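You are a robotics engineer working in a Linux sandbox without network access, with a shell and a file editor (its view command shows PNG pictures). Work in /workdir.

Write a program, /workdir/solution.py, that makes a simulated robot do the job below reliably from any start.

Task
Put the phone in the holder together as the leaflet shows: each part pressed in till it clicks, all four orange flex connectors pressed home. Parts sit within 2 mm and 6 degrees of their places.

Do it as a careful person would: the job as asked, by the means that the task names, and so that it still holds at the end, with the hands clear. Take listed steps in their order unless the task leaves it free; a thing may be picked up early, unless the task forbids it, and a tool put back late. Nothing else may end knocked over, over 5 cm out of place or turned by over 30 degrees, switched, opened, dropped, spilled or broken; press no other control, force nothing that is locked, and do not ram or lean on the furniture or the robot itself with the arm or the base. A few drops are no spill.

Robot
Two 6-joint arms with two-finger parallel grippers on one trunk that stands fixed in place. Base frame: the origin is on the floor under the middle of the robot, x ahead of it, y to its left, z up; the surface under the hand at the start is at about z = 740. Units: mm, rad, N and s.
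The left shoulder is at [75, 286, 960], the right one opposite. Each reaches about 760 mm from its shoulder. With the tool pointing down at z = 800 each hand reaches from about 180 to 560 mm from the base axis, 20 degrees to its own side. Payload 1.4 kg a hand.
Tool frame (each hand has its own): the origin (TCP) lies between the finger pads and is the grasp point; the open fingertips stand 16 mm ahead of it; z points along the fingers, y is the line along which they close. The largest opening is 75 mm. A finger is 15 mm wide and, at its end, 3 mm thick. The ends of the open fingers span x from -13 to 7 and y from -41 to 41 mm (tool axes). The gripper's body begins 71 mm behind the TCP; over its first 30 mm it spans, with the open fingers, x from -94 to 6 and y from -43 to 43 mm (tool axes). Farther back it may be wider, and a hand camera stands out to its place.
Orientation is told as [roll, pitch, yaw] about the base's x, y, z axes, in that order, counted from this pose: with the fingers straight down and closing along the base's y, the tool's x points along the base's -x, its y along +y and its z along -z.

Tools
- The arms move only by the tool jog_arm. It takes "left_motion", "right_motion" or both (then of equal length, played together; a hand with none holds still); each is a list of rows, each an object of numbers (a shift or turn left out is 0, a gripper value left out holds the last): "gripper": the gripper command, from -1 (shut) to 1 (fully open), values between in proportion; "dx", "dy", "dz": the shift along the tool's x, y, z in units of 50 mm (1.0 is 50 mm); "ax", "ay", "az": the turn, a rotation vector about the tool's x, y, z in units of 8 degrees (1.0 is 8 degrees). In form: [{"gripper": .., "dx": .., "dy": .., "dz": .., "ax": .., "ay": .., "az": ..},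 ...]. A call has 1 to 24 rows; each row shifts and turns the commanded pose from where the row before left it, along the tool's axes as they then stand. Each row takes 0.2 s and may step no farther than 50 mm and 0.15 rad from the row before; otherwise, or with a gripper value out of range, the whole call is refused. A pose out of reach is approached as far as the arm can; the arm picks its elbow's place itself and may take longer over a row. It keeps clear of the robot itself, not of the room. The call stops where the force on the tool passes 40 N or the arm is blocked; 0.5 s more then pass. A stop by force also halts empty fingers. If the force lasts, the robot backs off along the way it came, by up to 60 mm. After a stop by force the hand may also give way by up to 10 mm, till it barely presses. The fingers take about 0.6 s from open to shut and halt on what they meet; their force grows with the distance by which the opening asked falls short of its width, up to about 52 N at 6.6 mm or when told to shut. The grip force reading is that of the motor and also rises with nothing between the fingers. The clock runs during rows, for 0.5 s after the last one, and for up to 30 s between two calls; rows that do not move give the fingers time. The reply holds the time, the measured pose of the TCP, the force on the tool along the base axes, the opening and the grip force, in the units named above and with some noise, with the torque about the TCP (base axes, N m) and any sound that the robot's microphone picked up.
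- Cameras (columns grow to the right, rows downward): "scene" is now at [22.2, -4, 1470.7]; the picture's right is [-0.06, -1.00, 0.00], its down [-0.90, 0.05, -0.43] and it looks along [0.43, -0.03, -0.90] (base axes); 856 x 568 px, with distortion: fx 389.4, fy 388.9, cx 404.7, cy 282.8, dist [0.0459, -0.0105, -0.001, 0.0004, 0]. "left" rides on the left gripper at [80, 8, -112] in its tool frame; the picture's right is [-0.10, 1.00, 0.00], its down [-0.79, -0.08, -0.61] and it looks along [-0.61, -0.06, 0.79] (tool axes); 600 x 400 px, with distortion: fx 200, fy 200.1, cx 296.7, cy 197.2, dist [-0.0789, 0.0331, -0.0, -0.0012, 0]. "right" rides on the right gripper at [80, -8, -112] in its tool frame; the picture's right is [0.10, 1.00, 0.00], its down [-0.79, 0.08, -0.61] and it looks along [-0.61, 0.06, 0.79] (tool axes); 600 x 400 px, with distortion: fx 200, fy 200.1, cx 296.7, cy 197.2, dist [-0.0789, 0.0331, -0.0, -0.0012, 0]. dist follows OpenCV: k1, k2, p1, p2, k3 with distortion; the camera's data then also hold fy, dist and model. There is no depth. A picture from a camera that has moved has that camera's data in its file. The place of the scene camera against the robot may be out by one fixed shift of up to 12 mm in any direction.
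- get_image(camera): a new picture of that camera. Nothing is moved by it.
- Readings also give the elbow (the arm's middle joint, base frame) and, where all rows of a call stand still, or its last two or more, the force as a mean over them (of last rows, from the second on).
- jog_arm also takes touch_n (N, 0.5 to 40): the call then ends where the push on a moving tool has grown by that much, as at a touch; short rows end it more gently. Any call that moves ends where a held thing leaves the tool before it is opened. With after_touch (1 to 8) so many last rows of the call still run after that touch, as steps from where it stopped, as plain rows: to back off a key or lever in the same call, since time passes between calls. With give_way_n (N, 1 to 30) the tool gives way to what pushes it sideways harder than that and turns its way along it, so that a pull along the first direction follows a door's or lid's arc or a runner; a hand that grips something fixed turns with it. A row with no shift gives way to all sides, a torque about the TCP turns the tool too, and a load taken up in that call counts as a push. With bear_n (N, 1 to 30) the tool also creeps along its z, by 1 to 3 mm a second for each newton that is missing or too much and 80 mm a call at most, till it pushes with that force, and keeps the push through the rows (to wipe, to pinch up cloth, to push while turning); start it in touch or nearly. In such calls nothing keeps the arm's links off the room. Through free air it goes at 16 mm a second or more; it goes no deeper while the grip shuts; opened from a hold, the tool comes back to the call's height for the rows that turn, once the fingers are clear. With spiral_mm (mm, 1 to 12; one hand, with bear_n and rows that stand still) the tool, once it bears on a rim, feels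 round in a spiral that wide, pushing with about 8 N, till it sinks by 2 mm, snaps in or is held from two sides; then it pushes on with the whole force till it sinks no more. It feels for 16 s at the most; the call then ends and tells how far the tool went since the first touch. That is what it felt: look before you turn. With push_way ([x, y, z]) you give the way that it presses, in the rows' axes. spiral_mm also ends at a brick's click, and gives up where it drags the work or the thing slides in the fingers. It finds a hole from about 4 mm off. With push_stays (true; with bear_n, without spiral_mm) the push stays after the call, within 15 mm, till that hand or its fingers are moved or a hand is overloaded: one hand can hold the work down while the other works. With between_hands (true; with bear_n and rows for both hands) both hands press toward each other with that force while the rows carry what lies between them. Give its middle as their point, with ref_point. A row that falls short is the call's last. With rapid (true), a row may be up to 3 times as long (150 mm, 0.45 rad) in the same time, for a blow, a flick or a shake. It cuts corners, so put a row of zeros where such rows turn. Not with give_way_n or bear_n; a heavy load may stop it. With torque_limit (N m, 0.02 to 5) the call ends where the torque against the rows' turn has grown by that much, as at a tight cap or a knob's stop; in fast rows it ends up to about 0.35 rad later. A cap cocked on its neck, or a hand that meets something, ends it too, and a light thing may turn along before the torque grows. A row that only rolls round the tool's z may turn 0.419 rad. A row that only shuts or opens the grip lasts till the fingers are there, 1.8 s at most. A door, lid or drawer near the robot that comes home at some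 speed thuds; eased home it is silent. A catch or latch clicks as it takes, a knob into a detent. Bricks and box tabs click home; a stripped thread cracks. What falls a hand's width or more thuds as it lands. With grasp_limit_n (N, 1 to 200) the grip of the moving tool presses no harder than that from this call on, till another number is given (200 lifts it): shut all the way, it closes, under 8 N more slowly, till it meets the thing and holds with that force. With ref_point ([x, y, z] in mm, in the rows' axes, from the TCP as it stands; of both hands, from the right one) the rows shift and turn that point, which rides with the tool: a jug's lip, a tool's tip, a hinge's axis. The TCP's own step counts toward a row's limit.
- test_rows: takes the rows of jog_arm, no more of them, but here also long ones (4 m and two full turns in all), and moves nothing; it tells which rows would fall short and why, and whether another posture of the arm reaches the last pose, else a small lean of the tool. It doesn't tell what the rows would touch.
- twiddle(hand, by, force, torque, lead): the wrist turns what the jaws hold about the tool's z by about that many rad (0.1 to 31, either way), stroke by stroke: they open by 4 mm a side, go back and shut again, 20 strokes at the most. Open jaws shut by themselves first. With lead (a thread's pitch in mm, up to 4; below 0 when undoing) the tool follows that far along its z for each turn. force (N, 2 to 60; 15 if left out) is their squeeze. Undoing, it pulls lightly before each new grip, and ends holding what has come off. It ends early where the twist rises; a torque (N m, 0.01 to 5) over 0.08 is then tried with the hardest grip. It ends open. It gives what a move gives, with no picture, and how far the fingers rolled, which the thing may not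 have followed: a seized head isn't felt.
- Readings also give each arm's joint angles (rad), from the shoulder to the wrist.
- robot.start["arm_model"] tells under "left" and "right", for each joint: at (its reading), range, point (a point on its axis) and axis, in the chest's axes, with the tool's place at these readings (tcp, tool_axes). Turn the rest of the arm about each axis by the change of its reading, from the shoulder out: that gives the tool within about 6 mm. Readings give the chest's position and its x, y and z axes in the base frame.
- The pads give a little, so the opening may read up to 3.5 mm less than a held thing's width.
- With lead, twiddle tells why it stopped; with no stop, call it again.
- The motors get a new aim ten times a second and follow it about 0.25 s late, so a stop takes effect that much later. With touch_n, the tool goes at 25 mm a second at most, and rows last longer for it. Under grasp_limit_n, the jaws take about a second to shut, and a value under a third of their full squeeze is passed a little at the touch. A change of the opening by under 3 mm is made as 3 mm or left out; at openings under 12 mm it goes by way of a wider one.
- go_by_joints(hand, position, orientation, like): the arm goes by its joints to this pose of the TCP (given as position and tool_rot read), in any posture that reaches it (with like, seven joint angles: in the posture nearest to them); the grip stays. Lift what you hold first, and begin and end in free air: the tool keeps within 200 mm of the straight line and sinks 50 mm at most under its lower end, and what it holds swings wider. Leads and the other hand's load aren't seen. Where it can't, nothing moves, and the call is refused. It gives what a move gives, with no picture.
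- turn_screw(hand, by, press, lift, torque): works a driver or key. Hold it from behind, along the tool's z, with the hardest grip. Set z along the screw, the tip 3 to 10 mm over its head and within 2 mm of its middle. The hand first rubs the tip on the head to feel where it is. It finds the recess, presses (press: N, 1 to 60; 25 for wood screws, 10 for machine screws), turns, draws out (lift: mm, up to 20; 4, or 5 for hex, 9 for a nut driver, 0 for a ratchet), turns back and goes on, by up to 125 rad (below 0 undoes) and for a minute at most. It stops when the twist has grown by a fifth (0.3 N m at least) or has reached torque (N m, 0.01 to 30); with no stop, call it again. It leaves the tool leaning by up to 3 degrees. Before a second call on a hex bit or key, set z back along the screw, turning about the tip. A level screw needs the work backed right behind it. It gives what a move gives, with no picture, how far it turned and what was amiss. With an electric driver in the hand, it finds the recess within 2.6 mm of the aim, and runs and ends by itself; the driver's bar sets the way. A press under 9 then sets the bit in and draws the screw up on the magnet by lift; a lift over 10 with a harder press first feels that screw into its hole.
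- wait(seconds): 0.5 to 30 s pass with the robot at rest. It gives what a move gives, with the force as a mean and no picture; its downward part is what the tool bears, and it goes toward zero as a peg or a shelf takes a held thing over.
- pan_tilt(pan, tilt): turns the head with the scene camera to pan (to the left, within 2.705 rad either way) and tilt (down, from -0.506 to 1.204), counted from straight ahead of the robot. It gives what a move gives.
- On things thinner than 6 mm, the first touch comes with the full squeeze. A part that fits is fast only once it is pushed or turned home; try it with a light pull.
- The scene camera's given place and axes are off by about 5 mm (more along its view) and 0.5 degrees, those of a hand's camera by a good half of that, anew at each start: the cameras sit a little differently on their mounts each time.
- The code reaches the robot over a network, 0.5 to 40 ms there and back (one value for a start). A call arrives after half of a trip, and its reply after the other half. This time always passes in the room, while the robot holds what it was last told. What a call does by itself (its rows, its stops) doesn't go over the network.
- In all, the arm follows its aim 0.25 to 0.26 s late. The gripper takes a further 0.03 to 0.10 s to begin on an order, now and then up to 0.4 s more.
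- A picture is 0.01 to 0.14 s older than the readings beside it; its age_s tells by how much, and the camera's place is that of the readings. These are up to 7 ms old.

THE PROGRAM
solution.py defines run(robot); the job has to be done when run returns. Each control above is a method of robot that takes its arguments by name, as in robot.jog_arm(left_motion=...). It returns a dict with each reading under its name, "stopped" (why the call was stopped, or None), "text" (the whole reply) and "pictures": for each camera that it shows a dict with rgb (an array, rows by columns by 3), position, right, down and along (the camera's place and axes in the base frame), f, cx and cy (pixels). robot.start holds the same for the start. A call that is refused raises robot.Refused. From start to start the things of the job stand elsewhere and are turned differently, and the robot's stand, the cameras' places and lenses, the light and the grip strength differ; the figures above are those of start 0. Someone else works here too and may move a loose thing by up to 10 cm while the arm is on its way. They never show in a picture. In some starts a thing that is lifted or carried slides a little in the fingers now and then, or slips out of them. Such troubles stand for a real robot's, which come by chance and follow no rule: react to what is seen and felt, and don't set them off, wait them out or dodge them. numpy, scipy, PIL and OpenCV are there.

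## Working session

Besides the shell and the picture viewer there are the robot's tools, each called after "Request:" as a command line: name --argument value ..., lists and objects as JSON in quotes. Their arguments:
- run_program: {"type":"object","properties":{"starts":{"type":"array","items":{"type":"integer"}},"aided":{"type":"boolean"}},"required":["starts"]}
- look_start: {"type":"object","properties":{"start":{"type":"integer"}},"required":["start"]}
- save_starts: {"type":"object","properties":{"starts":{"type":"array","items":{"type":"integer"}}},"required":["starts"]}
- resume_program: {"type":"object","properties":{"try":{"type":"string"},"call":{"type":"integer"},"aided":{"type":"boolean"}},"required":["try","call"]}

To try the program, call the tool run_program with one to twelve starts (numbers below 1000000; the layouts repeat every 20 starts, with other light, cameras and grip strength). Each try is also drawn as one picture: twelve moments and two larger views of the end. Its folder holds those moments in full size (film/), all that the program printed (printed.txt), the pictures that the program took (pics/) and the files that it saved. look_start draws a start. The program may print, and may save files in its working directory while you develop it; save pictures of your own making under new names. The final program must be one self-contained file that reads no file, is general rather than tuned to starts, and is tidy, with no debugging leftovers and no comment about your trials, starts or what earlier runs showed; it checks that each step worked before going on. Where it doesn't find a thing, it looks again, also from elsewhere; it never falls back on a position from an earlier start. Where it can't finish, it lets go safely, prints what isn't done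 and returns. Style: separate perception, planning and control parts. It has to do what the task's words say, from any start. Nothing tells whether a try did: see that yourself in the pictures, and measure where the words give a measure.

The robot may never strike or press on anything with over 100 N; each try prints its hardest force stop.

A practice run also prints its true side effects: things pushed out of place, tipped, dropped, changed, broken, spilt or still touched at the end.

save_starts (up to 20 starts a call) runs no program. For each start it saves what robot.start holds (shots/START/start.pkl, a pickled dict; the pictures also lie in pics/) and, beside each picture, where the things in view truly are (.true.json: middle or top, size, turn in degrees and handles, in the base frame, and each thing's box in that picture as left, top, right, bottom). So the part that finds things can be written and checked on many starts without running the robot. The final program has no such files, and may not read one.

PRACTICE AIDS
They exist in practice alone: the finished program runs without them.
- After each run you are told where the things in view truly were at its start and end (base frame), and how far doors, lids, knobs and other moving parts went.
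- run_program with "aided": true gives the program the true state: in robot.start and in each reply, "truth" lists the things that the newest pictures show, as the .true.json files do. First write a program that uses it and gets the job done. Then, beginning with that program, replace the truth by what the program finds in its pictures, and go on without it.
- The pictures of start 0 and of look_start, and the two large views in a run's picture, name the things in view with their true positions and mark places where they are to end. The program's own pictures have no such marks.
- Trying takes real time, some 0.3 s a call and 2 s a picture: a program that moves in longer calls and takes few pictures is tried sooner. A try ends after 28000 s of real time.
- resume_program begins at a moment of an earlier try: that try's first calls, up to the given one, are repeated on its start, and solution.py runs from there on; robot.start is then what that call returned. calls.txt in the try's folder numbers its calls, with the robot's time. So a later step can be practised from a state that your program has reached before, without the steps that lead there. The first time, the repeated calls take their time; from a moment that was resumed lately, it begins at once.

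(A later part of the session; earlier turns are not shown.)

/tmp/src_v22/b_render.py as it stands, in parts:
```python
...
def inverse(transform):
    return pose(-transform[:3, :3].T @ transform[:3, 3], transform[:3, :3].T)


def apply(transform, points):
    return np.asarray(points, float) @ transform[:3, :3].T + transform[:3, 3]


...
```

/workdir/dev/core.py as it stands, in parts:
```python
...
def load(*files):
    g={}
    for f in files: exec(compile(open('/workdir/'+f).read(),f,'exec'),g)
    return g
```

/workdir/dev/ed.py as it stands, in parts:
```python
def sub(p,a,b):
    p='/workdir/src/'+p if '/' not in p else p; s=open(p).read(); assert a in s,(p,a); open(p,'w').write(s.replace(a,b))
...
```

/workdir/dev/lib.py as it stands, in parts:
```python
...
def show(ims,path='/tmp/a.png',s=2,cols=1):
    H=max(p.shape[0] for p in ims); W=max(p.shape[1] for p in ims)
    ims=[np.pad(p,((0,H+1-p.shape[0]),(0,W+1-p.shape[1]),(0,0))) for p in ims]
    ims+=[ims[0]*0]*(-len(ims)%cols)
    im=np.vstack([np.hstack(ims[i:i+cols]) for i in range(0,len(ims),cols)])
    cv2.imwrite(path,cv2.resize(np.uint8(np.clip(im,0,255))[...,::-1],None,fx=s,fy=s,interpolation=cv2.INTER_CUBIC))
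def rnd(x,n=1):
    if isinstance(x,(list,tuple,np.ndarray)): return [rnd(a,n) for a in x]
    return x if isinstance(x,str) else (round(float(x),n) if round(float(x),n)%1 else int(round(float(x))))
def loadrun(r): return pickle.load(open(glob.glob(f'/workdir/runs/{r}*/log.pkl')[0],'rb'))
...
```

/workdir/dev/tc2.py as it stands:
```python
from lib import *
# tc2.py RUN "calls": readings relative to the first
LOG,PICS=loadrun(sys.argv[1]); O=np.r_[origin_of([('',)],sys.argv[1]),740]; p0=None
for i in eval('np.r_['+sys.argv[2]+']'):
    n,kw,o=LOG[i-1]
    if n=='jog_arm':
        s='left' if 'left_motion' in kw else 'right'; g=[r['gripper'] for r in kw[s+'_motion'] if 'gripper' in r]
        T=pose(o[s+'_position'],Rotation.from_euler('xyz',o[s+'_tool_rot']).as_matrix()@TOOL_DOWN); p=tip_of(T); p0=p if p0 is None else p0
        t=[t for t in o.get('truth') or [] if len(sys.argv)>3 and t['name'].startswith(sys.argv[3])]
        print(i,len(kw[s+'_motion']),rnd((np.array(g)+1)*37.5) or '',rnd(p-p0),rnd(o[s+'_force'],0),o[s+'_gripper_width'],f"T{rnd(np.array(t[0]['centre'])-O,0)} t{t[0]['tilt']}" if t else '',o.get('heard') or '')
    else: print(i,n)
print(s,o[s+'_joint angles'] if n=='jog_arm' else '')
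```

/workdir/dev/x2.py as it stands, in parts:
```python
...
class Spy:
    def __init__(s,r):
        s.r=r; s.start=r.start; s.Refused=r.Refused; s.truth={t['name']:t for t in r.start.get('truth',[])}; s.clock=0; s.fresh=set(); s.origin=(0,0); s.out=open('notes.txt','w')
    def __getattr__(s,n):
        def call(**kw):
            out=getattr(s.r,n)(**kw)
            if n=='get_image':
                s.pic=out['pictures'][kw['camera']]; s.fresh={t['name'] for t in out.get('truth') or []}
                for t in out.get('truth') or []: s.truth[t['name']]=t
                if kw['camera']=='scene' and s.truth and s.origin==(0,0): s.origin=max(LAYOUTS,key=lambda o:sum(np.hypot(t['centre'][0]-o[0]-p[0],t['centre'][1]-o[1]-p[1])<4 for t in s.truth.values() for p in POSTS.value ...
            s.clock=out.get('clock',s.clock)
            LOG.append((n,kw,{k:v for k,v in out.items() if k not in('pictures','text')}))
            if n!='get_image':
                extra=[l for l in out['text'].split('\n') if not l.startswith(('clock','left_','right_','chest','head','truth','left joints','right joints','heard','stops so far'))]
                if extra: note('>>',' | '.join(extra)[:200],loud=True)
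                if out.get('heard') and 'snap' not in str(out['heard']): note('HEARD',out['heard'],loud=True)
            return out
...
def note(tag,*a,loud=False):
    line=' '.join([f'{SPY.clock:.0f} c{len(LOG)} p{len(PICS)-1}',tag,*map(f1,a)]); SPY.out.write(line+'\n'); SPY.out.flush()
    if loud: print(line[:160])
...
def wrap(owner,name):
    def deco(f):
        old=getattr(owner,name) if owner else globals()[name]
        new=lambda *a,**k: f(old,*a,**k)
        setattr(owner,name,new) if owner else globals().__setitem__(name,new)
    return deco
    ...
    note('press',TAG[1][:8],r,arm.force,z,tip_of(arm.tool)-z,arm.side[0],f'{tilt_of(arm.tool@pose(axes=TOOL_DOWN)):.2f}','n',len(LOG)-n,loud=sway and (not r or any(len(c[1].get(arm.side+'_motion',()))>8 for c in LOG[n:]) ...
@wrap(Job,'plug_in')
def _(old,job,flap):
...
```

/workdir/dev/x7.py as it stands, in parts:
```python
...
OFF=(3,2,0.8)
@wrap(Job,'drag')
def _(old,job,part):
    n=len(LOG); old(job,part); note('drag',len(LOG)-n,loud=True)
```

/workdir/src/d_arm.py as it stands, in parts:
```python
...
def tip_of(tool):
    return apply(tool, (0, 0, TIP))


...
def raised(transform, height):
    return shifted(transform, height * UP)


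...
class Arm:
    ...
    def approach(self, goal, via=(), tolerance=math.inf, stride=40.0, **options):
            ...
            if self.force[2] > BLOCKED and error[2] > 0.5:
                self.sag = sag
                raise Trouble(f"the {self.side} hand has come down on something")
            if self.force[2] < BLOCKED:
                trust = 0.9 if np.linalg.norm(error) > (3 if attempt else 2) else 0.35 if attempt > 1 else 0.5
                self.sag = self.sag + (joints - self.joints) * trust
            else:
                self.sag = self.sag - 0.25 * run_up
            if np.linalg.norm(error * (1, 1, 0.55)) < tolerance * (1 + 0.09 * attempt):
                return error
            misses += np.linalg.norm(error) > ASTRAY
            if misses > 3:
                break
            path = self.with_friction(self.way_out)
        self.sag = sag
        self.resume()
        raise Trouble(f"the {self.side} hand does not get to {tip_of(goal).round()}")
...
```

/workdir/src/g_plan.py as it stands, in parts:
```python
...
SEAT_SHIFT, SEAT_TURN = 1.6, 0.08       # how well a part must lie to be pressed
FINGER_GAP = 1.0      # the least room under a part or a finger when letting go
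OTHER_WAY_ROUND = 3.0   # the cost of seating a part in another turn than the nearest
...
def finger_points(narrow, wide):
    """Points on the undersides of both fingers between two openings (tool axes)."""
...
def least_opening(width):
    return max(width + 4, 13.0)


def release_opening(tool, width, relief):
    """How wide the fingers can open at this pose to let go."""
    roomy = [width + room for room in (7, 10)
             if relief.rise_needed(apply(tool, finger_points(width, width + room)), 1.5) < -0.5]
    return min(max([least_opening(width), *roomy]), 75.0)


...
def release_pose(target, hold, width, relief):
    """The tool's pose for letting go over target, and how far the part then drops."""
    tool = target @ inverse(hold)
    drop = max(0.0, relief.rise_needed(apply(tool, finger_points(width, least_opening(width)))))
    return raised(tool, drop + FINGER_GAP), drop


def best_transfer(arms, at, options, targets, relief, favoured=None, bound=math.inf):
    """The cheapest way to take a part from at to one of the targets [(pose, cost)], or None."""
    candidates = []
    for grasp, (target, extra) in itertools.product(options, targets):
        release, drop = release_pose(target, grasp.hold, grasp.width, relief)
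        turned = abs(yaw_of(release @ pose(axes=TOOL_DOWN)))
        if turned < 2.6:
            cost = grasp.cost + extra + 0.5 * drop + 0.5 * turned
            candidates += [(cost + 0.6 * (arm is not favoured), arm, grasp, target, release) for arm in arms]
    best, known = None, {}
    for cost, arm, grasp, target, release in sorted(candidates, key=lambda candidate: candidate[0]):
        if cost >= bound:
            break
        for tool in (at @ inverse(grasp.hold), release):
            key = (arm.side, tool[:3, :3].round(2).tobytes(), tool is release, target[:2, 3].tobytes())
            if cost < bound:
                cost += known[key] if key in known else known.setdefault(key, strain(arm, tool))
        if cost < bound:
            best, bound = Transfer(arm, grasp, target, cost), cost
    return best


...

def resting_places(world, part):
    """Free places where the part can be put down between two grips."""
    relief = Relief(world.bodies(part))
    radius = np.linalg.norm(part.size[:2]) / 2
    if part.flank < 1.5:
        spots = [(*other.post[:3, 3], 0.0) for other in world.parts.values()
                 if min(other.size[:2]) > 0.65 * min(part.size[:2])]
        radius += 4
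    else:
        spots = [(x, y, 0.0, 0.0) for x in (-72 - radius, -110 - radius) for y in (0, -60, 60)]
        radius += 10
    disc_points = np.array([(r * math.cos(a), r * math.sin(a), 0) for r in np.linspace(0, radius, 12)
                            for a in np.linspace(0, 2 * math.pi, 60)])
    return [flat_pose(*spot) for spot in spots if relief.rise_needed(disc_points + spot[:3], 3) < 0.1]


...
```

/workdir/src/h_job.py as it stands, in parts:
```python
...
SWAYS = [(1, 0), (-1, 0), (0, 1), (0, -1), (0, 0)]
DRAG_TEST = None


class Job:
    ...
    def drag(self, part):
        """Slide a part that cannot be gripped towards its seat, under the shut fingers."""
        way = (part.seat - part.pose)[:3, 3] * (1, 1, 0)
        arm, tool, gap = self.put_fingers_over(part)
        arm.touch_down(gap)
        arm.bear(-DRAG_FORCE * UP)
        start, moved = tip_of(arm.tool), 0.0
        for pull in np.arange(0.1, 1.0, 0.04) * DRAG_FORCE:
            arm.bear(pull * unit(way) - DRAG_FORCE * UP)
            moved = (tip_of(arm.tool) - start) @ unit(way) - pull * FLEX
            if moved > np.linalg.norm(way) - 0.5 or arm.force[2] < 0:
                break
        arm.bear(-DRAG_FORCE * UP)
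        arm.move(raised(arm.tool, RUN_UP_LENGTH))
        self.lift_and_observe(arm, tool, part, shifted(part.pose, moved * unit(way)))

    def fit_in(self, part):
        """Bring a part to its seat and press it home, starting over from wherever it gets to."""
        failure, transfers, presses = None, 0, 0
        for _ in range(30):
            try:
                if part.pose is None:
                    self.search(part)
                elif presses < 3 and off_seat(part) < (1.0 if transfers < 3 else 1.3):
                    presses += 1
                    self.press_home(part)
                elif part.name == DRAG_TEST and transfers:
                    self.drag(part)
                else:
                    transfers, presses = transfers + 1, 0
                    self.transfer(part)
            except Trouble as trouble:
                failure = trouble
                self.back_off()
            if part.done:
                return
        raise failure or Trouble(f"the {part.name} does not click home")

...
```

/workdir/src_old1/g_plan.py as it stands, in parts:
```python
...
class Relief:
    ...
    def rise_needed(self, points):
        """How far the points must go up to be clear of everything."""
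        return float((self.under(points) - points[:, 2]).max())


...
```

```bash
cd /workdir/dev; python tc2.py 031_start205 122:138 earph | cut -c1-90; python - <<'E'
from lib import *
LOG,PICS=loadrun('031_start205')
ims=[]
for i in (23,24,25,26):
    P=PICS[i]; ims.append(P['pic']['rgb'][60:260,170:430]); T=P['camera']@inverse(P['mount']); print(i,P['call'],rnd(tip_of(T)),rnd(apply(T,(7,0,16))),P['opening'])
show(ims,s=2,cols=2)
E
```

```text
122 get_image
123 6  [0, 0, 0] [-6, 4, 2] 11.1 T[22, -71, 21] t1 
124 8  [0.2, -0.1, 1.2] [0, 1, 1] 11.1 T[22, -72, 22] t1 
125 1 [22] [0, 4, 0.9] [0, 2, 3] 21.8 T[22, -72, 22] t2 
126 8  [0.2, -0.4, 15.2] [-3, 4, 2] 22.0 T[21, -74, 24] t2 
127 1 [30] [0.5, -0.2, 15.7] [0, 1, 0] 30.0 T[21, -74, 24] t2 
128 get_image
129 13 [75] [80.2, -8.1, 18.2] [0, -1, 2] 74.9 T[21, -74, 24] t2 
130 get_image
131 13 [26] [2.4, 0.5, 11.1] [-1, 1, 1] 29.9 T[21, -74, 24] t2 
132 get_image
133 6 [21] [5, -2.4, 2.2] [6, -2, 7] 20.9 T[23, -74, 23] t12 
134 8 [21] [3, -2.9, 2.4] [0, -1, 5] 20.9 T[22, -74, 23] t10 
135 2  [2.7, -2.8, 1.3] [6, -4, 10] 20.9 T[23, -74, 23] t12 
136 1 [0] [2.8, -3.3, 0.2] [-3, 2, 7] 16.5 T[23, -74, 23] t12 
137 1 [21] [3.2, -3.8, 1.5] [0, 0, 0] 21.4 T[22, -71, 21] t3 
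left [0.583, 0.993, 0.0, 1.148, 0.857, 1.597, 0.494]
23 122 [25.3, -73, 28.2] [18.6, -73, 26.1] 11.1
24 128 [23.3, -71.9, 36.8] [16.6, -71.9, 34.7] 30.0
25 130 [100, -81.6, 41.1] [94.2, -81.6, 37.1] 74.9
26 132 [25, -70.7, 31.7] [18.1, -70.2, 30.7] 29.9
```

View /tmp/a.png

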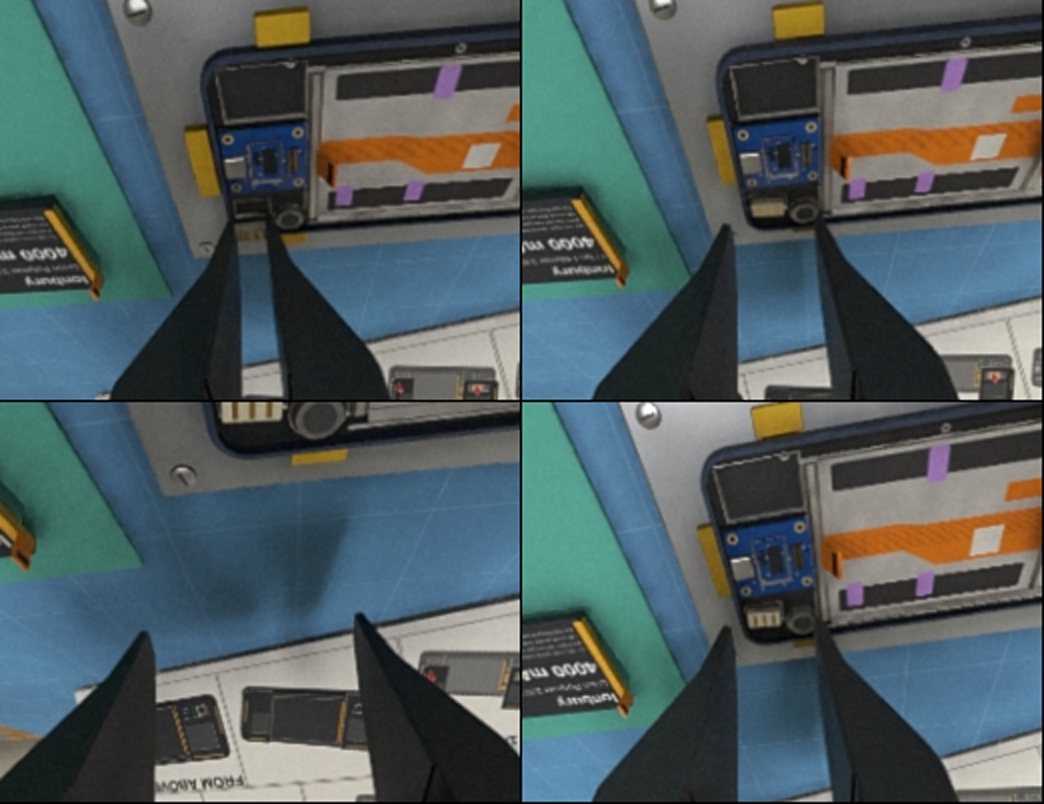

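```bash
cd /workdir/dev; python - <<'E'
from lib import *
LOG,PICS=loadrun('031_start205')
seen={}
for i,(n,kw,o) in enumerate(LOG):
    for t in o.get('truth') or []:
        seen.setdefault(t['name'],t)
for k in ('phone frame','earphone jack','speaker cover'): print(seen[k])
print(list(seen))
# frame disturbances in all runs
for r in sorted(glob.glob('/workdir/runs/0[12]*/log.pkl')):
    try: LOG,PICS=pickle.load(open(r,'rb'))
    except Exception: continue
    ev=[];last=None
    for i,(n,kw,o) in enumerate(LOG):
        for t in o.get('truth') or []:
            if t['name']=='phone frame' and t.get('tilt',0)>0 and t['tilt']!=last: ev.append((i+1,t['tilt'])); last=t['tilt']
    if ev: print(r.split('/')[3],ev[:8])
E
```

```text
{'name': 'phone frame', 'centre': [426.0, 100.0, 757.0], 'size': [164.0, 74.0, 6.0], 'yaw': -90.0, 'tilt': 0, 'foot_top_z': [754.0, 760.0]}
{'name': 'earphone jack', 'centre': [358.0, -123.0, 745.0], 'size': [12.0, 6.0, 4.0], 'yaw': -81.0, 'tilt': 0, 'foot_top_z': [743.0, 747.0]}
{'name': 'speaker cover', 'centre': [468.0, -187.0, 750.0], 'size': [34.0, 74.0, 2.0], 'yaw': -94.0, 'tilt': 0, 'foot_top_z': [749.0, 751.0]}
['earpiece', 'light sensor', 'logic board', 'copper shield', 'tin shield', 'main camera', 'wide-angle camera', 'port board', 'brass shield', 'vibration motor', 'loudspeaker', 'earphone jack', 'pouch battery', 'camera cover', 'speaker cover', 'phone frame', 'round cell', 'selfie camera', 'port connector', 'pouch battery connector']
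019_start101 [(235, 5), (250, 3), (271, 8)]
023_start211 [(356, 1)]
```

```bash
cd /workdir/dev && grep -h "press\|held\| put" ../runs/031_start121/notes.txt | cut -c1-140; cat > /tmp/e1.py <<'E'
import sys; sys.path.insert(0,'/workdir/dev')
from ed import *
sub('d_arm.py','np.linalg.norm(error * (1, 1, 0.55)) <','np.linalg.norm(error * (1, 1, 0.5 if error[2] > 0 else 0.8)) <')
sub('g_plan.py','FINGER_GAP = 1.0      # the least room under a part or a finger when letting go','PART_GAP, FINGER_GAP = 1.0, 1.8         # the least room under a part and under a finger when letting go')
sub('g_plan.py','''    drop = max(0.0, relief.rise_needed(apply(tool, finger_points(width, least_opening(width)))))
    return raised(tool, drop + FINGER_GAP), drop''','''    fingers = apply(tool, finger_points(width, least_opening(width)))
    drop = max(PART_GAP, relief.rise_needed(fingers) + FINGER_GAP)
    return raised(tool, drop), drop''')
sub('g_plan.py','grasp.cost + extra + 0.5 * drop + 0.5 * turned','grasp.cost + extra + 0.6 * (drop - PART_GAP) + 0.5 * turned')
sub('g_plan.py','width + room)), 1.5) < -0.5]','width + room)), 1.5) < -FINGER_GAP - 0.7]')
sub('g_plan.py','def resting_places','''def can_be_dragged(part):
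    """Whether a part lies a little beside its seat, and would slide there under a fingertip."""
    off = (part.pose - part.seat)[:3, 3]
    return abs(off[2]) < 4 and 1.0 < np.linalg.norm(off[:2]) < min(7.0, 0.45 * part.size[:2].min())


def resting_places''')
sub('h_job.py','DRAG_TEST = None\n','')
sub('h_job.py','failure, transfers, presses = None, 0, 0','failure, transfers, presses, drags = None, 0, 0, 0')
sub('h_job.py','''                elif part.name == DRAG_TEST and transfers:
''','''                elif drags + (part.flank > 1.5) < transfers and can_be_dragged(part):
                    drags, presses = drags + 1, 0
''')
sub('h_job.py','Slide a part that cannot be gripped towards its seat, under the shut fingers.','Slide a part towards its seat under the shut fingers.')
sub('/workdir/dev/x2.py',"@wrap(Job,'plug_in')","""@wrap(Job,'drag')
def _(old,job,part):
    n=len(LOG); old(job,part); note('drag',part.name,len(LOG)-n,loud=True)
@wrap(Job,'plug_in')""")
sub('/workdir/dev/x2.py',"            s.clock=out.get(","""            for t in out.get('truth') or []:
                if t['name']=='phone frame' and abs(t['tilt']-s.tilt)>0.5: s.tilt=t['tilt']; note('FRAME',t['centre'],t['tilt'],loud=True)
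            s.clock=out.get(""")
sub('/workdir/dev/x2.py',"s.clock=0;","s.clock=s.tilt=0;")
E
python /tmp/e1.py; cd ..; ./mk.sh dev/x2.py
```

```text
94 c47 p14 held [-0.6 -0.4 -0.4 0.3 -0.2 -0.4] T[-0.3 -3 0.9] y0 t0/0
99 c51 p15 put port boa [2.7 2.3 0] [1.8 2 0.2] 0.46 T[2 0.9 1.3] y1 t2/0 1
120 c68 p17 put port boa [-1 -1.1 0.2] [-0.8 0.1 1.7] 0.76 T[0 -0.1 1.3] y1 t0/0 1
132 c77 p17 press port boa True [2.4 -1.6 13.4] [4.7 -70 26.3] [-1.5 3.7 -9.1] l 0.30 n 6
148 c85 p19 held [1.2 0.4 0.5 -0.1 -0.1 -0.2] T[-1.9 1.5 1.8] y1 t1/0
161 c93 p20 put vibratio [0.4 0.5 0] [0.4 0 0] 0.48 T[-1.4 1.3 1.6] y1 t0/0 1
176 c101 p20 press vibratio True [3.5 -2.6 12.6] [34 -61.3 27.2] [-0.7 2.6 -6] l 0.44 n 2
194 c109 p22 held [0.6 0.5 0.3 0.1 -0.1 0.1] T[-0.5 -0.6 0.8] y-0 t1/1
209 c118 p24 put earphone [0.3 -0.4 0] [-0.7 0.4 1] 0.86 T[-0.6 0.2 1.1] y0 t0/0 2
223 c125 p25 press earphone True [3 -2.1 18] [26.9 -75.1 26.9] [-2.2 3.2 -7.5] l 0.44 n 3
```

Request:
run_program --starts '[212,213,214,215,216,217,218,239]' --aided true

```text
start 212: the program ran to its end; ended at 819 s after 485 calls; force stops 0; side effects: none; picture: runs/032_start212/film.png
truly, at the start (base frame, mm): selfie camera middle [261.0, 255.0, 752.0], turned -82.0 degrees; earpiece middle [261.0, 342.0, 745.0], turned -116.0 degrees; light sensor middle [314.0, 388.0, 752.0], turned -81.0 degrees; logic board middle [421.0, 270.0, 751.0], turned -94.0 degrees; copper shield middle [363.0, 270.0, 744.0], turned -75.0 degrees; tin shield middle [290.0, 360.0, 744.0], turned -87.0 degrees; main camera middle [409.0, 318.0, 745.0], turned -87.0 degrees; wide-angle camera middle [364.0, 325.0, 752.0], turned -95.0 degrees; port board middle [268.0, -60.0, 752.0], turned -81.0 degrees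; brass shield middle [269.0, -148.0, 744.0], turned -114.0 degrees; vibration motor middle [264.0, -187.0, 752.0], turned -90.0 degrees; loudspeaker middle [333.0, -65.0, 748.0], turned -91.0 degrees; earphone jack middle [345.0, -129.0, 745.0], turned -67.0 degrees; pouch battery middle [418.0, -83.0, 752.0], turned -87.0 degrees; camera cover middle [432.0, 378.0, 750.0], turned -87.0 degrees; speaker cover middle [418.0, -187.0, 750.0], turned -94.0 degrees
truly, at the end (base frame, mm): logic board middle [376.0, 152.0, 758.0], turned -90.0 degrees; main camera middle [355.0, 162.0, 760.0], turned -89.0 degrees; wide-angle camera middle [354.0, 143.0, 760.0], turned -89.0 degrees; pouch battery middle [376.0, 91.0, 759.0], turned -90.0 degrees; camera cover middle [376.0, 156.0, 761.0], turned -90.0 degrees; speaker cover middle [376.0, 35.0, 761.0], turned -90.0 degrees; round cell middle [258.0, -430.0, 752.0], turned -90.0 degrees; round cell middle [307.0, -430.0, 752.0], turned 90.0 degrees; round cell middle [357.0, -430.0, 752.0], turned -90.0 degrees; round cell middle [258.0, -530.0, 752.0], turned 90.0 degrees; round cell middle [307.0, -530.0, 752.0], turned -90.0 degrees; contact plate middle [438.0, -425.0, 752.0], turned -90.0 degrees; round cell middle [357.0, -530.0, 752.0], turned 90.0 degrees; contact plate middle [438.0, -480.0, 752.0], turned -90.0 degrees; phone frame middle [376.0, 100.0, 757.0], turned -90.0 degrees; contact plate middle [438.0, -535.0, 752.0], turned -90.0 degrees
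truly, parts that move: display connector turns from 0 (shut) to 125 (open) degrees: 120 at the start, -0 to 120 on the way, -0 at the end; fingerprint connector turns from 0 (shut) to 125 (open) degrees: 120 at the start, -0 to 120 on the way, -0 at the end; pouch battery connector turns from 0 (shut) to 125 (open) degrees: 95 at the start, -0 to 95 on the way, -0 at the end; port connector turns from 0 (shut) to 125 (open) degrees: 120 at the start, 120 to 120 on the way, 120 at the end
265 c156 p31 put copper s [-0.1 0.7 0] [1.7 1.6 0.1] 0.94 T[2.4 1.5 1.9] y0 t0/0 1
819 c485 p77 FINAL unseen []
done 16 4 clock 819 calls 485 pics 78 real 1249 cpu 86

start 213: the program ran to its end; ended at 862 s after 502 calls; force stops 0; side effects: none; picture: runs/032_start213/film.png
truly, at the start (base frame, mm): earpiece middle [416.0, 305.0, 745.0], turned -81.0 degrees; light sensor middle [361.0, 325.0, 752.0], turned -85.0 degrees; logic board middle [521.0, 220.0, 751.0], turned -94.0 degrees; copper shield middle [434.0, 237.0, 744.0], turned -92.0 degrees; tin shield middle [359.0, 294.0, 744.0], turned -104.0 degrees; main camera middle [464.0, 310.0, 745.0], turned -88.0 degrees; port board middle [381.0, -111.0, 749.0], turned -89.0 degrees; brass shield middle [423.0, -158.0, 744.0], turned -75.0 degrees; vibration motor middle [364.0, -237.0, 752.0], turned -90.0 degrees; loudspeaker middle [437.0, -113.0, 745.0], turned -103.0 degrees; earphone jack middle [395.0, -162.0, 745.0], turned -98.0 degrees; pouch battery middle [518.0, -133.0, 752.0], turned -87.0 degrees; camera cover middle [528.0, 330.0, 750.0], turned -87.0 degrees; speaker cover middle [518.0, -237.0, 750.0], turned -94.0 degrees; phone frame middle [476.0, 50.0, 757.0], turned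 -90.0 degrees; round cell middle [358.0, -480.0, 752.0], turned -90.0 degrees
truly, at the end (base frame, mm): logic board middle [476.0, 101.0, 758.0], turned -90.0 degrees; main camera middle [456.0, 111.0, 760.0], turned -90.0 degrees; wide-angle camera middle [454.0, 93.0, 760.0], turned -90.0 degrees; pouch battery middle [476.0, 41.0, 759.0], turned -90.0 degrees; camera cover middle [476.0, 106.0, 761.0], turned -90.0 degrees; speaker cover middle [476.0, -15.0, 761.0], turned -91.0 degrees; round cell middle [358.0, -480.0, 752.0], turned -90.0 degrees; round cell middle [407.0, -480.0, 752.0], turned 90.0 degrees; round cell middle [457.0, -480.0, 752.0], turned -90.0 degrees; round cell middle [358.0, -580.0, 752.0], turned 90.0 degrees; round cell middle [407.0, -580.0, 752.0], turned -90.0 degrees; round cell middle [457.0, -580.0, 752.0], turned 90.0 degrees; contact plate middle [538.0, -475.0, 752.0], turned -90.0 degrees; contact plate middle [538.0, -530.0, 752.0], turned -90.0 degrees; phone frame middle [476.0, 50.0, 757.0], turned -90.0 degrees; contact plate middle [538.0, -585.0, 752.0], turned -90.0 degrees
truly, parts that move: display connector turns from 0 (shut) to 125 (open) degrees: 120 at the start, 120 to 120 on the way, 120 at the end; fingerprint connector turns from 0 (shut) to 125 (open) degrees: 120 at the start, 120 to 120 on the way, 120 at the end
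815 c468 p80 put camera c [0.3 0.7 0] [1.5 1.1 -0.4] 0.72 T[2 1.3 0.5] y0 t0/0 1
830 c480 p81 put camera c [0.2 0.1 -0.4] [1.9 1.2 -0] 0.76 T[2 1.3 0.5] y0 t0/0 1
830 c480 p81 drag camera cover 12
862 c502 p84 FINAL unseen [] vibra [0.6 0.3 0.6] y3 t0
done 16 4 clock 862 calls 502 pics 85 real 1393 cpu 113

start 214: the program ran to its end; ended at 800 s after 462 calls; force stops 0; side effects: none; picture: runs/032_start214/film.png
truly, at the start (base frame, mm): logic board middle [471.0, 270.0, 751.0], turned -94.0 degrees; copper shield middle [358.0, 277.0, 744.0], turned -90.0 degrees; tin shield middle [471.0, 323.0, 744.0], turned -123.0 degrees; main camera middle [338.0, 401.0, 745.0], turned -82.0 degrees; port board middle [314.0, -60.0, 752.0], turned -81.0 degrees; vibration motor middle [314.0, -187.0, 752.0], turned -90.0 degrees; loudspeaker middle [409.0, -86.0, 745.0], turned -105.0 degrees; earphone jack middle [350.0, -90.0, 745.0], turned -67.0 degrees; pouch battery middle [468.0, -83.0, 752.0], turned -87.0 degrees; camera cover middle [478.0, 380.0, 750.0], turned -87.0 degrees; speaker cover middle [471.0, -182.0, 750.0], turned -89.0 degrees; phone frame middle [426.0, 100.0, 757.0], turned -90.0 degrees; phone leaflet middle [672.0, 45.0, 873.0], turned -85.0 degrees; round cell middle [308.0, -430.0, 752.0], turned -90.0 degrees
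truly, at the end (base frame, mm): logic board middle [426.0, 152.0, 758.0], turned -90.0 degrees; main camera middle [405.0, 162.0, 760.0], turned -90.0 degrees; wide-angle camera middle [404.0, 143.0, 760.0], turned -89.0 degrees; pouch battery middle [426.0, 91.0, 759.0], turned -89.0 degrees; camera cover middle [426.0, 156.0, 761.0], turned -90.0 degrees; speaker cover middle [426.0, 35.0, 761.0], turned -90.0 degrees; round cell middle [308.0, -430.0, 752.0], turned -90.0 degrees; round cell middle [357.0, -430.0, 752.0], turned 90.0 degrees; round cell middle [308.0, -530.0, 752.0], turned 90.0 degrees; round cell middle [407.0, -430.0, 752.0], turned -90.0 degrees; round cell middle [357.0, -530.0, 752.0], turned -90.0 degrees; round cell middle [407.0, -530.0, 752.0], turned 90.0 degrees; contact plate middle [488.0, -425.0, 752.0], turned -90.0 degrees; contact plate middle [488.0, -480.0, 752.0], turned -90.0 degrees; phone frame middle [426.0, 100.0, 757.0], turned -90.0 degrees; contact plate middle [488.0, -535.0, 752.0], turned -90.0 degrees
truly, parts that move: fingerprint connector turns from 0 (shut) to 125 (open) degrees: 120 at the start, -0 to 120 on the way, -0 at the end; display connector turns from 0 (shut) to 125 (open) degrees: 120 at the start, -0 to 120 on the way, -0 at the end; pouch battery connector turns from 0 (shut) to 125 (open) degrees: 95 at the start, 95 to 95 on the way, 95 at the end; port connector turns from 0 (shut) to 125 (open) degrees: 120 at the start, 120 to 120 on the way, 120 at the end
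555 c303 p59 GONE loudspeaker T[5.8 -80.5 0.2] y0 t0/0
800 c462 p82 FINAL unseen []
done 16 4 clock 800 calls 462 pics 83 real 1287 cpu 99

start 215: the program ran to its end; ended at 796 s after 458 calls; force stops 0; side effects: none; picture: runs/032_start215/film.png
truly, at the start (base frame, mm): earpiece middle [449.0, 307.0, 745.0], turned -97.0 degrees; logic board middle [525.0, 216.0, 751.0], turned -91.0 degrees; copper shield middle [469.0, 211.0, 744.0], turned -88.0 degrees; tin shield middle [402.0, 283.0, 744.0], turned -79.0 degrees; main camera middle [388.0, 341.0, 745.0], turned -85.0 degrees; port board middle [364.0, -113.0, 752.0], turned -85.0 degrees; brass shield middle [452.0, -101.0, 744.0], turned -103.0 degrees; vibration motor middle [364.0, -237.0, 752.0], turned -90.0 degrees; loudspeaker middle [447.0, -151.0, 745.0], turned -80.0 degrees; earphone jack middle [360.0, -154.0, 745.0], turned -102.0 degrees; pouch battery middle [518.0, -133.0, 752.0], turned -87.0 degrees; camera cover middle [524.0, 320.0, 750.0], turned -82.0 degrees; speaker cover middle [466.0, -235.0, 748.0], turned -98.0 degrees; phone frame middle [476.0, 50.0, 757.0], turned -90.0 degrees; round cell middle [358.0, -480.0, 752.0], turned -90.0 degrees
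truly, at the end (base frame, mm): logic board middle [476.0, 102.0, 758.0], turned -90.0 degrees; main camera middle [456.0, 112.0, 760.0], turned -90.0 degrees; wide-angle camera middle [454.0, 94.0, 760.0], turned -90.0 degrees; pouch battery middle [476.0, 42.0, 759.0], turned -90.0 degrees; camera cover middle [476.0, 107.0, 761.0], turned -89.0 degrees; speaker cover middle [476.0, -15.0, 761.0], turned -91.0 degrees; round cell middle [358.0, -480.0, 752.0], turned -90.0 degrees; round cell middle [408.0, -480.0, 752.0], turned 90.0 degrees; round cell middle [458.0, -480.0, 752.0], turned -90.0 degrees; round cell middle [358.0, -580.0, 752.0], turned 90.0 degrees; round cell middle [408.0, -580.0, 752.0], turned -90.0 degrees; round cell middle [458.0, -580.0, 752.0], turned 90.0 degrees; contact plate middle [538.0, -475.0, 752.0], turned -90.0 degrees; contact plate middle [538.0, -530.0, 752.0], turned -90.0 degrees; phone frame middle [476.0, 50.0, 757.0], turned -90.0 degrees; contact plate middle [538.0, -585.0, 752.0], turned -90.0 degrees
truly, parts that move: fingerprint connector turns from 0 (shut) to 125 (open) degrees: 120 at the start, -0 to 120 on the way, -0 at the end; display connector turns from 0 (shut) to 125 (open) degrees: 120 at the start, -0 to 120 on the way, -0 at the end
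796 c458 p78 FINAL unseen []
done 16 4 clock 796 calls 458 pics 79 real 1276 cpu 99

start 216: the program ran to its end; ended at 869 s after 484 calls; force stops 0; side effects: none; picture: runs/032_start216/film.png
truly, at the start (base frame, mm): earpiece middle [388.0, 190.0, 745.0], turned -81.0 degrees; light sensor middle [361.0, 275.0, 752.0], turned -85.0 degrees; logic board middle [523.0, 173.0, 751.0], turned -107.0 degrees; copper shield middle [462.0, 155.0, 744.0], turned -78.0 degrees; tin shield middle [422.0, 192.0, 744.0], turned -91.0 degrees; main camera middle [457.0, 288.0, 745.0], turned -83.0 degrees; port board middle [366.0, -163.0, 752.0], turned -79.0 degrees; brass shield middle [369.0, -246.0, 744.0], turned -129.0 degrees; vibration motor middle [364.0, -287.0, 752.0], turned -90.0 degrees; loudspeaker middle [440.0, -176.0, 745.0], turned -80.0 degrees; earphone jack middle [449.0, -224.0, 745.0], turned -105.0 degrees; pouch battery middle [518.0, -183.0, 752.0], turned -87.0 degrees; camera cover middle [534.0, 270.0, 750.0], turned -83.0 degrees; speaker cover middle [518.0, -287.0, 750.0], turned -94.0 degrees; phone frame middle [476.0, 0.0, 757.0], turned -90.0 degrees; phone leaflet middle [691.0, -97.0, 873.0], turned -88.0 degrees
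truly, at the end (base frame, mm): logic board middle [476.0, 52.0, 758.0], turned -90.0 degrees; main camera middle [456.0, 62.0, 760.0], turned -90.0 degrees; wide-angle camera middle [454.0, 43.0, 760.0], turned -90.0 degrees; pouch battery middle [476.0, -9.0, 759.0], turned -90.0 degrees; camera cover middle [476.0, 56.0, 761.0], turned -90.0 degrees; speaker cover middle [476.0, -65.0, 761.0], turned -90.0 degrees; round cell middle [358.0, -530.0, 752.0], turned -90.0 degrees; round cell middle [407.0, -530.0, 752.0], turned 90.0 degrees; round cell middle [457.0, -530.0, 752.0], turned -90.0 degrees; round cell middle [358.0, -630.0, 752.0], turned 90.0 degrees; round cell middle [407.0, -630.0, 752.0], turned -90.0 degrees; contact plate middle [538.0, -525.0, 752.0], turned -90.0 degrees; round cell middle [457.0, -630.0, 752.0], turned 90.0 degrees; contact plate middle [538.0, -580.0, 752.0], turned -90.0 degrees
truly, parts that move: fingerprint connector turns from 0 (shut) to 125 (open) degrees: -0 at the start, -0 to -0 on the way, -0 at the end
869 c484 p82 FINAL unseen [] selfi [0 0.2 0.5] y-4 t0
done 16 4 clock 869 calls 484 pics 83 real 1324 cpu 96

start 217: the program ran to its end; ended at 780 s after 457 calls; force stops 0; side effects: none; picture: runs/032_start217/film.png
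truly, at the start (base frame, mm): earpiece middle [356.0, 197.0, 745.0], turned -87.0 degrees; light sensor middle [311.0, 325.0, 752.0], turned -85.0 degrees; logic board middle [473.0, 219.0, 751.0], turned -102.0 degrees; copper shield middle [413.0, 213.0, 744.0], turned -79.0 degrees; tin shield middle [330.0, 246.0, 744.0], turned -79.0 degrees; main camera middle [395.0, 336.0, 745.0], turned -89.0 degrees; port board middle [314.0, -113.0, 752.0], turned -85.0 degrees; brass shield middle [395.0, -244.0, 744.0], turned -110.0 degrees; vibration motor middle [314.0, -237.0, 752.0], turned -90.0 degrees; loudspeaker middle [408.0, -105.0, 745.0], turned -91.0 degrees; earphone jack middle [389.0, -171.0, 745.0], turned -63.0 degrees; pouch battery middle [468.0, -133.0, 752.0], turned -87.0 degrees; camera cover middle [478.0, 330.0, 750.0], turned -87.0 degrees; speaker cover middle [468.0, -237.0, 750.0], turned -94.0 degrees; phone frame middle [426.0, 50.0, 757.0], turned -90.0 degrees; phone leaflet middle [683.0, 168.0, 873.0], turned -104.0 degrees
truly, at the end (base frame, mm): logic board middle [426.0, 102.0, 758.0], turned -89.0 degrees; main camera middle [405.0, 111.0, 760.0], turned -90.0 degrees; wide-angle camera middle [404.0, 93.0, 760.0], turned -90.0 degrees; pouch battery middle [426.0, 41.0, 759.0], turned -90.0 degrees; camera cover middle [426.0, 106.0, 762.0], turned -86.0 degrees; speaker cover middle [426.0, -15.0, 761.0], turned -90.0 degrees; round cell middle [308.0, -480.0, 752.0], turned -90.0 degrees; round cell middle [357.0, -480.0, 752.0], turned 90.0 degrees; round cell middle [407.0, -480.0, 752.0], turned -90.0 degrees; round cell middle [308.0, -580.0, 752.0], turned 90.0 degrees; round cell middle [357.0, -580.0, 752.0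], turned -90.0 degrees; contact plate middle [488.0, -475.0, 752.0], turned -90.0 degrees; round cell middle [407.0, -580.0, 752.0], turned 90.0 degrees; contact plate middle [488.0, -530.0, 752.0], turned -90.0 degrees; phone frame middle [426.0, 50.0, 757.0], turned -90.0 degrees; contact plate middle [488.0, -585.0, 752.0], turned -90.0 degrees
truly, parts that move: display connector turns from 0 (shut) to 125 (open) degrees: 120 at the start, 120 to 120 on the way, 120 at the end; fingerprint connector turns from 0 (shut) to 125 (open) degrees: 120 at the start, -0 to 120 on the way, -0 at the end
778 c455 p79 HEARD pop
780 c457 p79 FINAL unseen [] camer [0 -0.7 0.5] y4 t0
done 16 4 clock 780 calls 457 pics 80 real 1239 cpu 86

start 218: the program ran to its end; ended at 878 s after 508 calls; force stops 0; side effects: none; picture: runs/032_start218/film.png
truly, at the start (base frame, mm): earpiece middle [404.0, 203.0, 745.0], turned -83.0 degrees; light sensor middle [361.0, 225.0, 752.0], turned -85.0 degrees; logic board middle [521.0, 120.0, 751.0], turned -94.0 degrees; copper shield middle [419.0, 129.0, 744.0], turned -75.0 degrees; tin shield middle [370.0, 196.0, 744.0], turned -107.0 degrees; main camera middle [392.0, 229.0, 745.0], turned -83.0 degrees; wide-angle camera middle [464.0, 175.0, 752.0], turned -95.0 degrees; port board middle [372.0, -211.0, 752.0], turned -84.0 degrees; brass shield middle [386.0, -286.0, 744.0], turned -78.0 degrees; vibration motor middle [364.0, -337.0, 752.0], turned -90.0 degrees; loudspeaker middle [457.0, -225.0, 745.0], turned -97.0 degrees; pouch battery middle [518.0, -233.0, 752.0], turned -87.0 degrees; camera cover middle [532.0, 224.0, 750.0], turned -89.0 degrees; speaker cover middle [523.0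, -337.0, 750.0], turned -96.0 degrees; phone frame middle [476.0, -50.0, 757.0], turned -90.0 degrees; display connector middle [480.0, -22.0, 765.0], turned to 120.0 degrees (shut 0.0, open 125.0)
truly, at the end (base frame, mm): logic board middle [476.0, 2.0, 758.0], turned -90.0 degrees; main camera middle [455.0, 12.0, 760.0], turned -89.0 degrees; wide-angle camera middle [454.0, -7.0, 760.0], turned -89.0 degrees; pouch battery middle [476.0, -59.0, 759.0], turned -90.0 degrees; camera cover middle [476.0, 6.0, 761.0], turned -89.0 degrees; speaker cover middle [476.0, -115.0, 761.0], turned -90.0 degrees; round cell middle [358.0, -580.0, 752.0], turned -90.0 degrees; round cell middle [407.0, -580.0, 752.0], turned 90.0 degrees; round cell middle [457.0, -580.0, 752.0], turned -90.0 degrees; round cell middle [358.0, -680.0, 752.0], turned 90.0 degrees; round cell middle [407.0, -680.0, 752.0], turned -90.0 degrees; contact plate middle [538.0, -575.0, 752.0], turned -90.0 degrees; phone frame middle [476.0, -50.0, 757.0], turned -90.0 degrees; round cell middle [457.0, -680.0, 752.0], turned 90.0 degrees
truly, parts that move: display connector turns from 0 (shut) to 125 (open) degrees: 120 at the start, 120 to 120 on the way, 120 at the end; pouch battery connector turns from 0 (shut) to 125 (open) degrees: 95 at the start, 95 to 95 on the way, 95 at the end; port connector turns from 0 (shut) to 125 (open) degrees: 120 at the start, -0 to 120 on the way, -0 at the end
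272 c150 p29 put tin shie [0.4 0.2 -0] [1 1.7 -0.9] 0.89 T[0.8 2.2 1.9] y-0 t0/0 1
878 c508 p82 FINAL unseen [] selfi [0 0.2 0.5] y3 t0
done 16 4 clock 878 calls 508 pics 83 real 1382 cpu 106

start 239: the program ran to its end; ended at 1026 s after 586 calls; force stops 0; side effects: none; picture: runs/032_start239/film.png
truly, at the start (base frame, mm): logic board middle [521.0, 170.0, 751.0], turned -94.0 degrees; copper shield middle [398.0, 170.0, 748.0], turned -88.0 degrees; tin shield middle [402.0, 241.0, 744.0], turned -110.0 degrees; main camera middle [449.0, 290.0, 745.0], turned -57.0 degrees; port board middle [365.0, -193.0, 745.0], turned -83.0 degrees; brass shield middle [436.0, -153.0, 744.0], turned -89.0 degrees; vibration motor middle [364.0, -287.0, 752.0], turned -90.0 degrees; loudspeaker middle [466.0, -205.0, 745.0], turned -103.0 degrees; pouch battery middle [522.0, -187.0, 752.0], turned -89.0 degrees; camera cover middle [528.0, 280.0, 750.0], turned -87.0 degrees; speaker cover middle [514.0, -282.0, 750.0], turned -96.0 degrees; round cell middle [358.0, -530.0, 752.0], turned -90.0 degrees; round cell middle [407.0, -530.0, 752.0], turned 90.0 degrees; round cell middle [358.0, -630.0, 752.0], turned 90.0 degrees; phone frame middle [476.0, 0.0, 757.0], turned -90.0 degrees; round cell middle [457.0, -530.0, 752.0], turned -90.0 degrees
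truly, at the end (base frame, mm): logic board middle [476.0, 51.0, 758.0], turned -89.0 degrees; main camera middle [455.0, 61.0, 760.0], turned -90.0 degrees; wide-angle camera middle [454.0, 42.0, 760.0], turned -90.0 degrees; pouch battery middle [476.0, -9.0, 759.0], turned -90.0 degrees; camera cover middle [476.0, 56.0, 761.0], turned -90.0 degrees; speaker cover middle [476.0, -65.0, 761.0], turned -90.0 degrees; round cell middle [358.0, -530.0, 752.0], turned -90.0 degrees; round cell middle [407.0, -530.0, 752.0], turned 90.0 degrees; round cell middle [457.0, -530.0, 752.0], turned -90.0 degrees; round cell middle [358.0, -630.0, 752.0], turned 90.0 degrees; round cell middle [407.0, -630.0, 752.0], turned -90.0 degrees; contact plate middle [538.0, -525.0, 752.0], turned -90.0 degrees; round cell middle [457.0, -630.0, 752.0], turned 90.0 degrees
truly, parts that move: fingerprint connector turns from 0 (shut) to 125 (open) degrees: 120 at the start, -0 to 120 on the way, -0 at the end; display connector turns from 0 (shut) to 125 (open) degrees: 120 at the start, -0 to 120.1 on the way, -0 at the end; port connector turns from 0 (shut) to 125 (open) degrees: 120 at the start, 120 to 120.1 on the way, 120.1 at the end; pouch battery connector turns from 0 (shut) to 125 (open) degrees: 95 at the start, -0 to 95 on the way, -0 at the end
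233 c125 p25 put logic bo [0 -0.2 0] [2.4 0 -0.1] 0.81 T[3 -0.4 1.9] y0 t1/0 1
250 c139 p26 put logic bo [0.4 0 -0.1] [1.9 0.2 0.2] 0.78 T[2 -0.4 1.9] y0 t1/0 1
250 c139 p26 drag logic board 14
250 c139 p26 TROUBLE no way was found to grip the logic board and bring it to its seat
269 c148 p29 search logic board ['logic'] [2.1 51.5 17.8] T[-0.1 -0.5 1] y-0 t1/0
290 c161 p30 drag logic board 13
487 c272 p45 >> stopped in row 16 (left hand): the held thing left the tool; the commanded pose is now the measured one
487 c272 p45 TROUBLE the left arm stopped: stopped in row 16 (left hand): the held thing left the tool; the commanded pose is now the measured one
500 c279 p48 search main camera ['main '] [-20.6 60.9 18.7] T[-0.4 -0.1 1.2] y3 t0/6
590 c313 p56 >> stopped in row 6 (right hand): the held thing left the tool; the commanded pose is now the measured one
590 c313 p56 TROUBLE the right arm stopped: stopped in row 6 (right hand): the held thing left the tool; the commanded pose is now the measured one
607 c322 p59 search port board ['port '] [0.8 -65.9 17.1] T[0.2 0.9 1.1] y0 t0/0
937 c530 p89 put speaker  [0.2 0 0] [1.8 -1.9 0.5] 0.90 T[2 -2 0.5] y0 t0/0 1
959 c547 p90 drag speaker cover 17
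1026 c586 p94 FINAL unseen []
done 16 4 clock 1026 calls 586 pics 95 real 1521 cpu 123
```

```bash
cd /workdir/dev; tail -9 ../runs/032_start217/notes.txt | cut -c1-150; python tc2.py 032_start217 440:457 "camera cov"| cut -c1-100; python - <<'E'
from lib import *
LOG,PICS=loadrun('032_start217')
for i in range(451,457):
    n,kw,o=LOG[i-1]
    print(i,o.get('heard'),o['clock'],[(t['centre'],t['yaw'],t['tilt']) for t in o.get('truth',[]) if t['name']=='camera cover'],[rnd([r.get(k,0)*m for k,m in (('dx',50),('dy',50),('dz',50),('ax',8),('ay',8),('az',8))]) for r in kw.get('left_motion',kw.get('right_motion',[]))][:5])
E
grep -h HEARD ../runs/0*/notes.txt | cut -d' ' -f5- | sort | uniq -c
```

```text
725 c424 p75 put speaker  [0 -0.4 0] [0.9 -0.3 0.2] 0.93 T[0 0 0.5] y0 t0/0 1
736 c431 p76 press speaker  True [2.5 4.2 13.3] [1.1 -66.3 26.4] [1.5 -3.5 -5.4] r 0.01 n 3
743 c434 p77 hover camera c [52 280 9.9] [0.1 -0.1 0 -0] 0.93 T[0 0 -0.4] y0 t0/0
748 c437 p77 grip l [-0.4 0 -0.2] 51.2 52.0 lean 0.0 yaw 3.1 n 3
752 c439 p78 held [-0.7 -0.4 -0.9 0 -0.1 -0.4] T[-1.4 -0.5 1.7] y0 t1/0
766 c447 p79 put camera c [-0.3 0.6 0] [-0.1 -0.1 3.6] 0.75 T[0 -0.7 0.5] y4 t0/0 1
776 c454 p79 press camera c True [2.2 -1.4 23.3] [1.2 55.5 26.5] [-0.5 3 -6.5] l 0.01 n 5
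778 c455 p79 HEARD pop
780 c457 p79 FINAL unseen [] camer [0 -0.7 0.5] y4 t0
440 6  [0, 0, 0] [-2, 2, 2] 51.2 T[1, 58, 28] t1 
441 8  [-1.6, -0.4, -2.1] [1, 0, 2] 51.2 T[0, 58, 25] t1 
442 8  [-0.4, -0.8, -1.6] [-7, 4, 2] 51.2 T[1, 58, 26] t2 
443 8  [-1, 0.2, -1.1] [-2, 2, 0] 51.2 T[0, 59, 26] t2 
444 8  [-0.7, 0, -0.1] [1, 1, 2] 51.2 T[0, 58, 28] t1 
445 1 [56] [0.6, -1, -0.5] [-8, 4, 2] 56.2 T[0, 56, 22] t0 
446 8  [0.1, -1, 14.5] [0, 0, 2] 56.2 T[0, 56, 22] t0 
447 get_image
448 1 [0] [-1.4, -0.4, 11.9] [1, -1, -1] 0.0 T[0, 56, 22] t0 
449 6  [-2.3, -2.6, 2.4] [0, 1, 2] 0.0 T[0, 56, 22] t0 
450 2  [-3.2, -1.5, -0.8] [-5, 4, 3] 0.0 T[0, 56, 22] t0 
451 1  [-3.4, -1.8, -1.1] [-6, 3, 5] 0.0 T[0, 56, 22] t0 
452 1  [-2.8, -0.8, -2] [5, -2, 11] 0.0 T[0, 56, 22] t0 
453 1  [-3.2, -0.4, -2.7] [1, 0, 18] 0.0 T[0, 56, 22] t0 
454 1  [-2.8, 0.4, -4.1] [2, -1, 23] 0.0 T[0, 56, 22] t1 snap
455 5  [-4, 1.5, 18.4] [2, -1, -3] 0.0 T[0, 56, 22] t0 pop
456 10  [-197.1, 228.7, 171] [3, 0, 1] 0.0 T[0, 56, 22] t0 
left [-0.162, -0.157, 0.0, 2.093, 1.244, 1.613, -0.065]
451 None 773.8 [([426.0, 106.0, 762.0], -86.0, 0)] [[0, -0.1, 1.5, 0, 0, 0]]
452 None 774.5 [([426.0, 106.0, 762.0], -86.0, 0)] [[-4.2, 1.4, 4.1, -0.2, -1.3, 0]]
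453 None 775.2 [([426.0, 106.0, 762.0], -86.0, 0)] [[-4.1, 0.7, 5.4, -0.3, -1, -0.2]]
454 snap 776.2 [([426.0, 106.0, 762.0], -86.0, 1)] [[-2.5, 0.2, 4.5, -0.3, -0.8, -0.1]]
455 pop 777.7 [([426.0, 106.0, 762.0], -86.0, 0)] [[11.8, -0.1, -25.5, 1.8, 4.1, 1], [-0.4, 1.2, -5.3, 0.8, 0.4, 0.4], [0.5, 0.4, -4.7, -1.5, -0.8, -1], [0.3, 1, -5, -0.7, -0.3, -0.6], [0, 0, 0, 0, 0, 0]]
456 None 780.3 [([426.0, 106.0, 762.0], -86.0, 0)] [[1.9, 3.2, -39.4, -0.1, 0.2, 0], [16.4, 27.6, -8.8, 0.5, -0.4, 0.3], [19.8, 28.1, -10.1, 0.1, 0.2, 0.1], [19.8, 28, -10.3, 0.1, 0.2, 0.1], [22.8, 29.1, -11, -0.2, 0.9, 0.1]]
      1 pop
```

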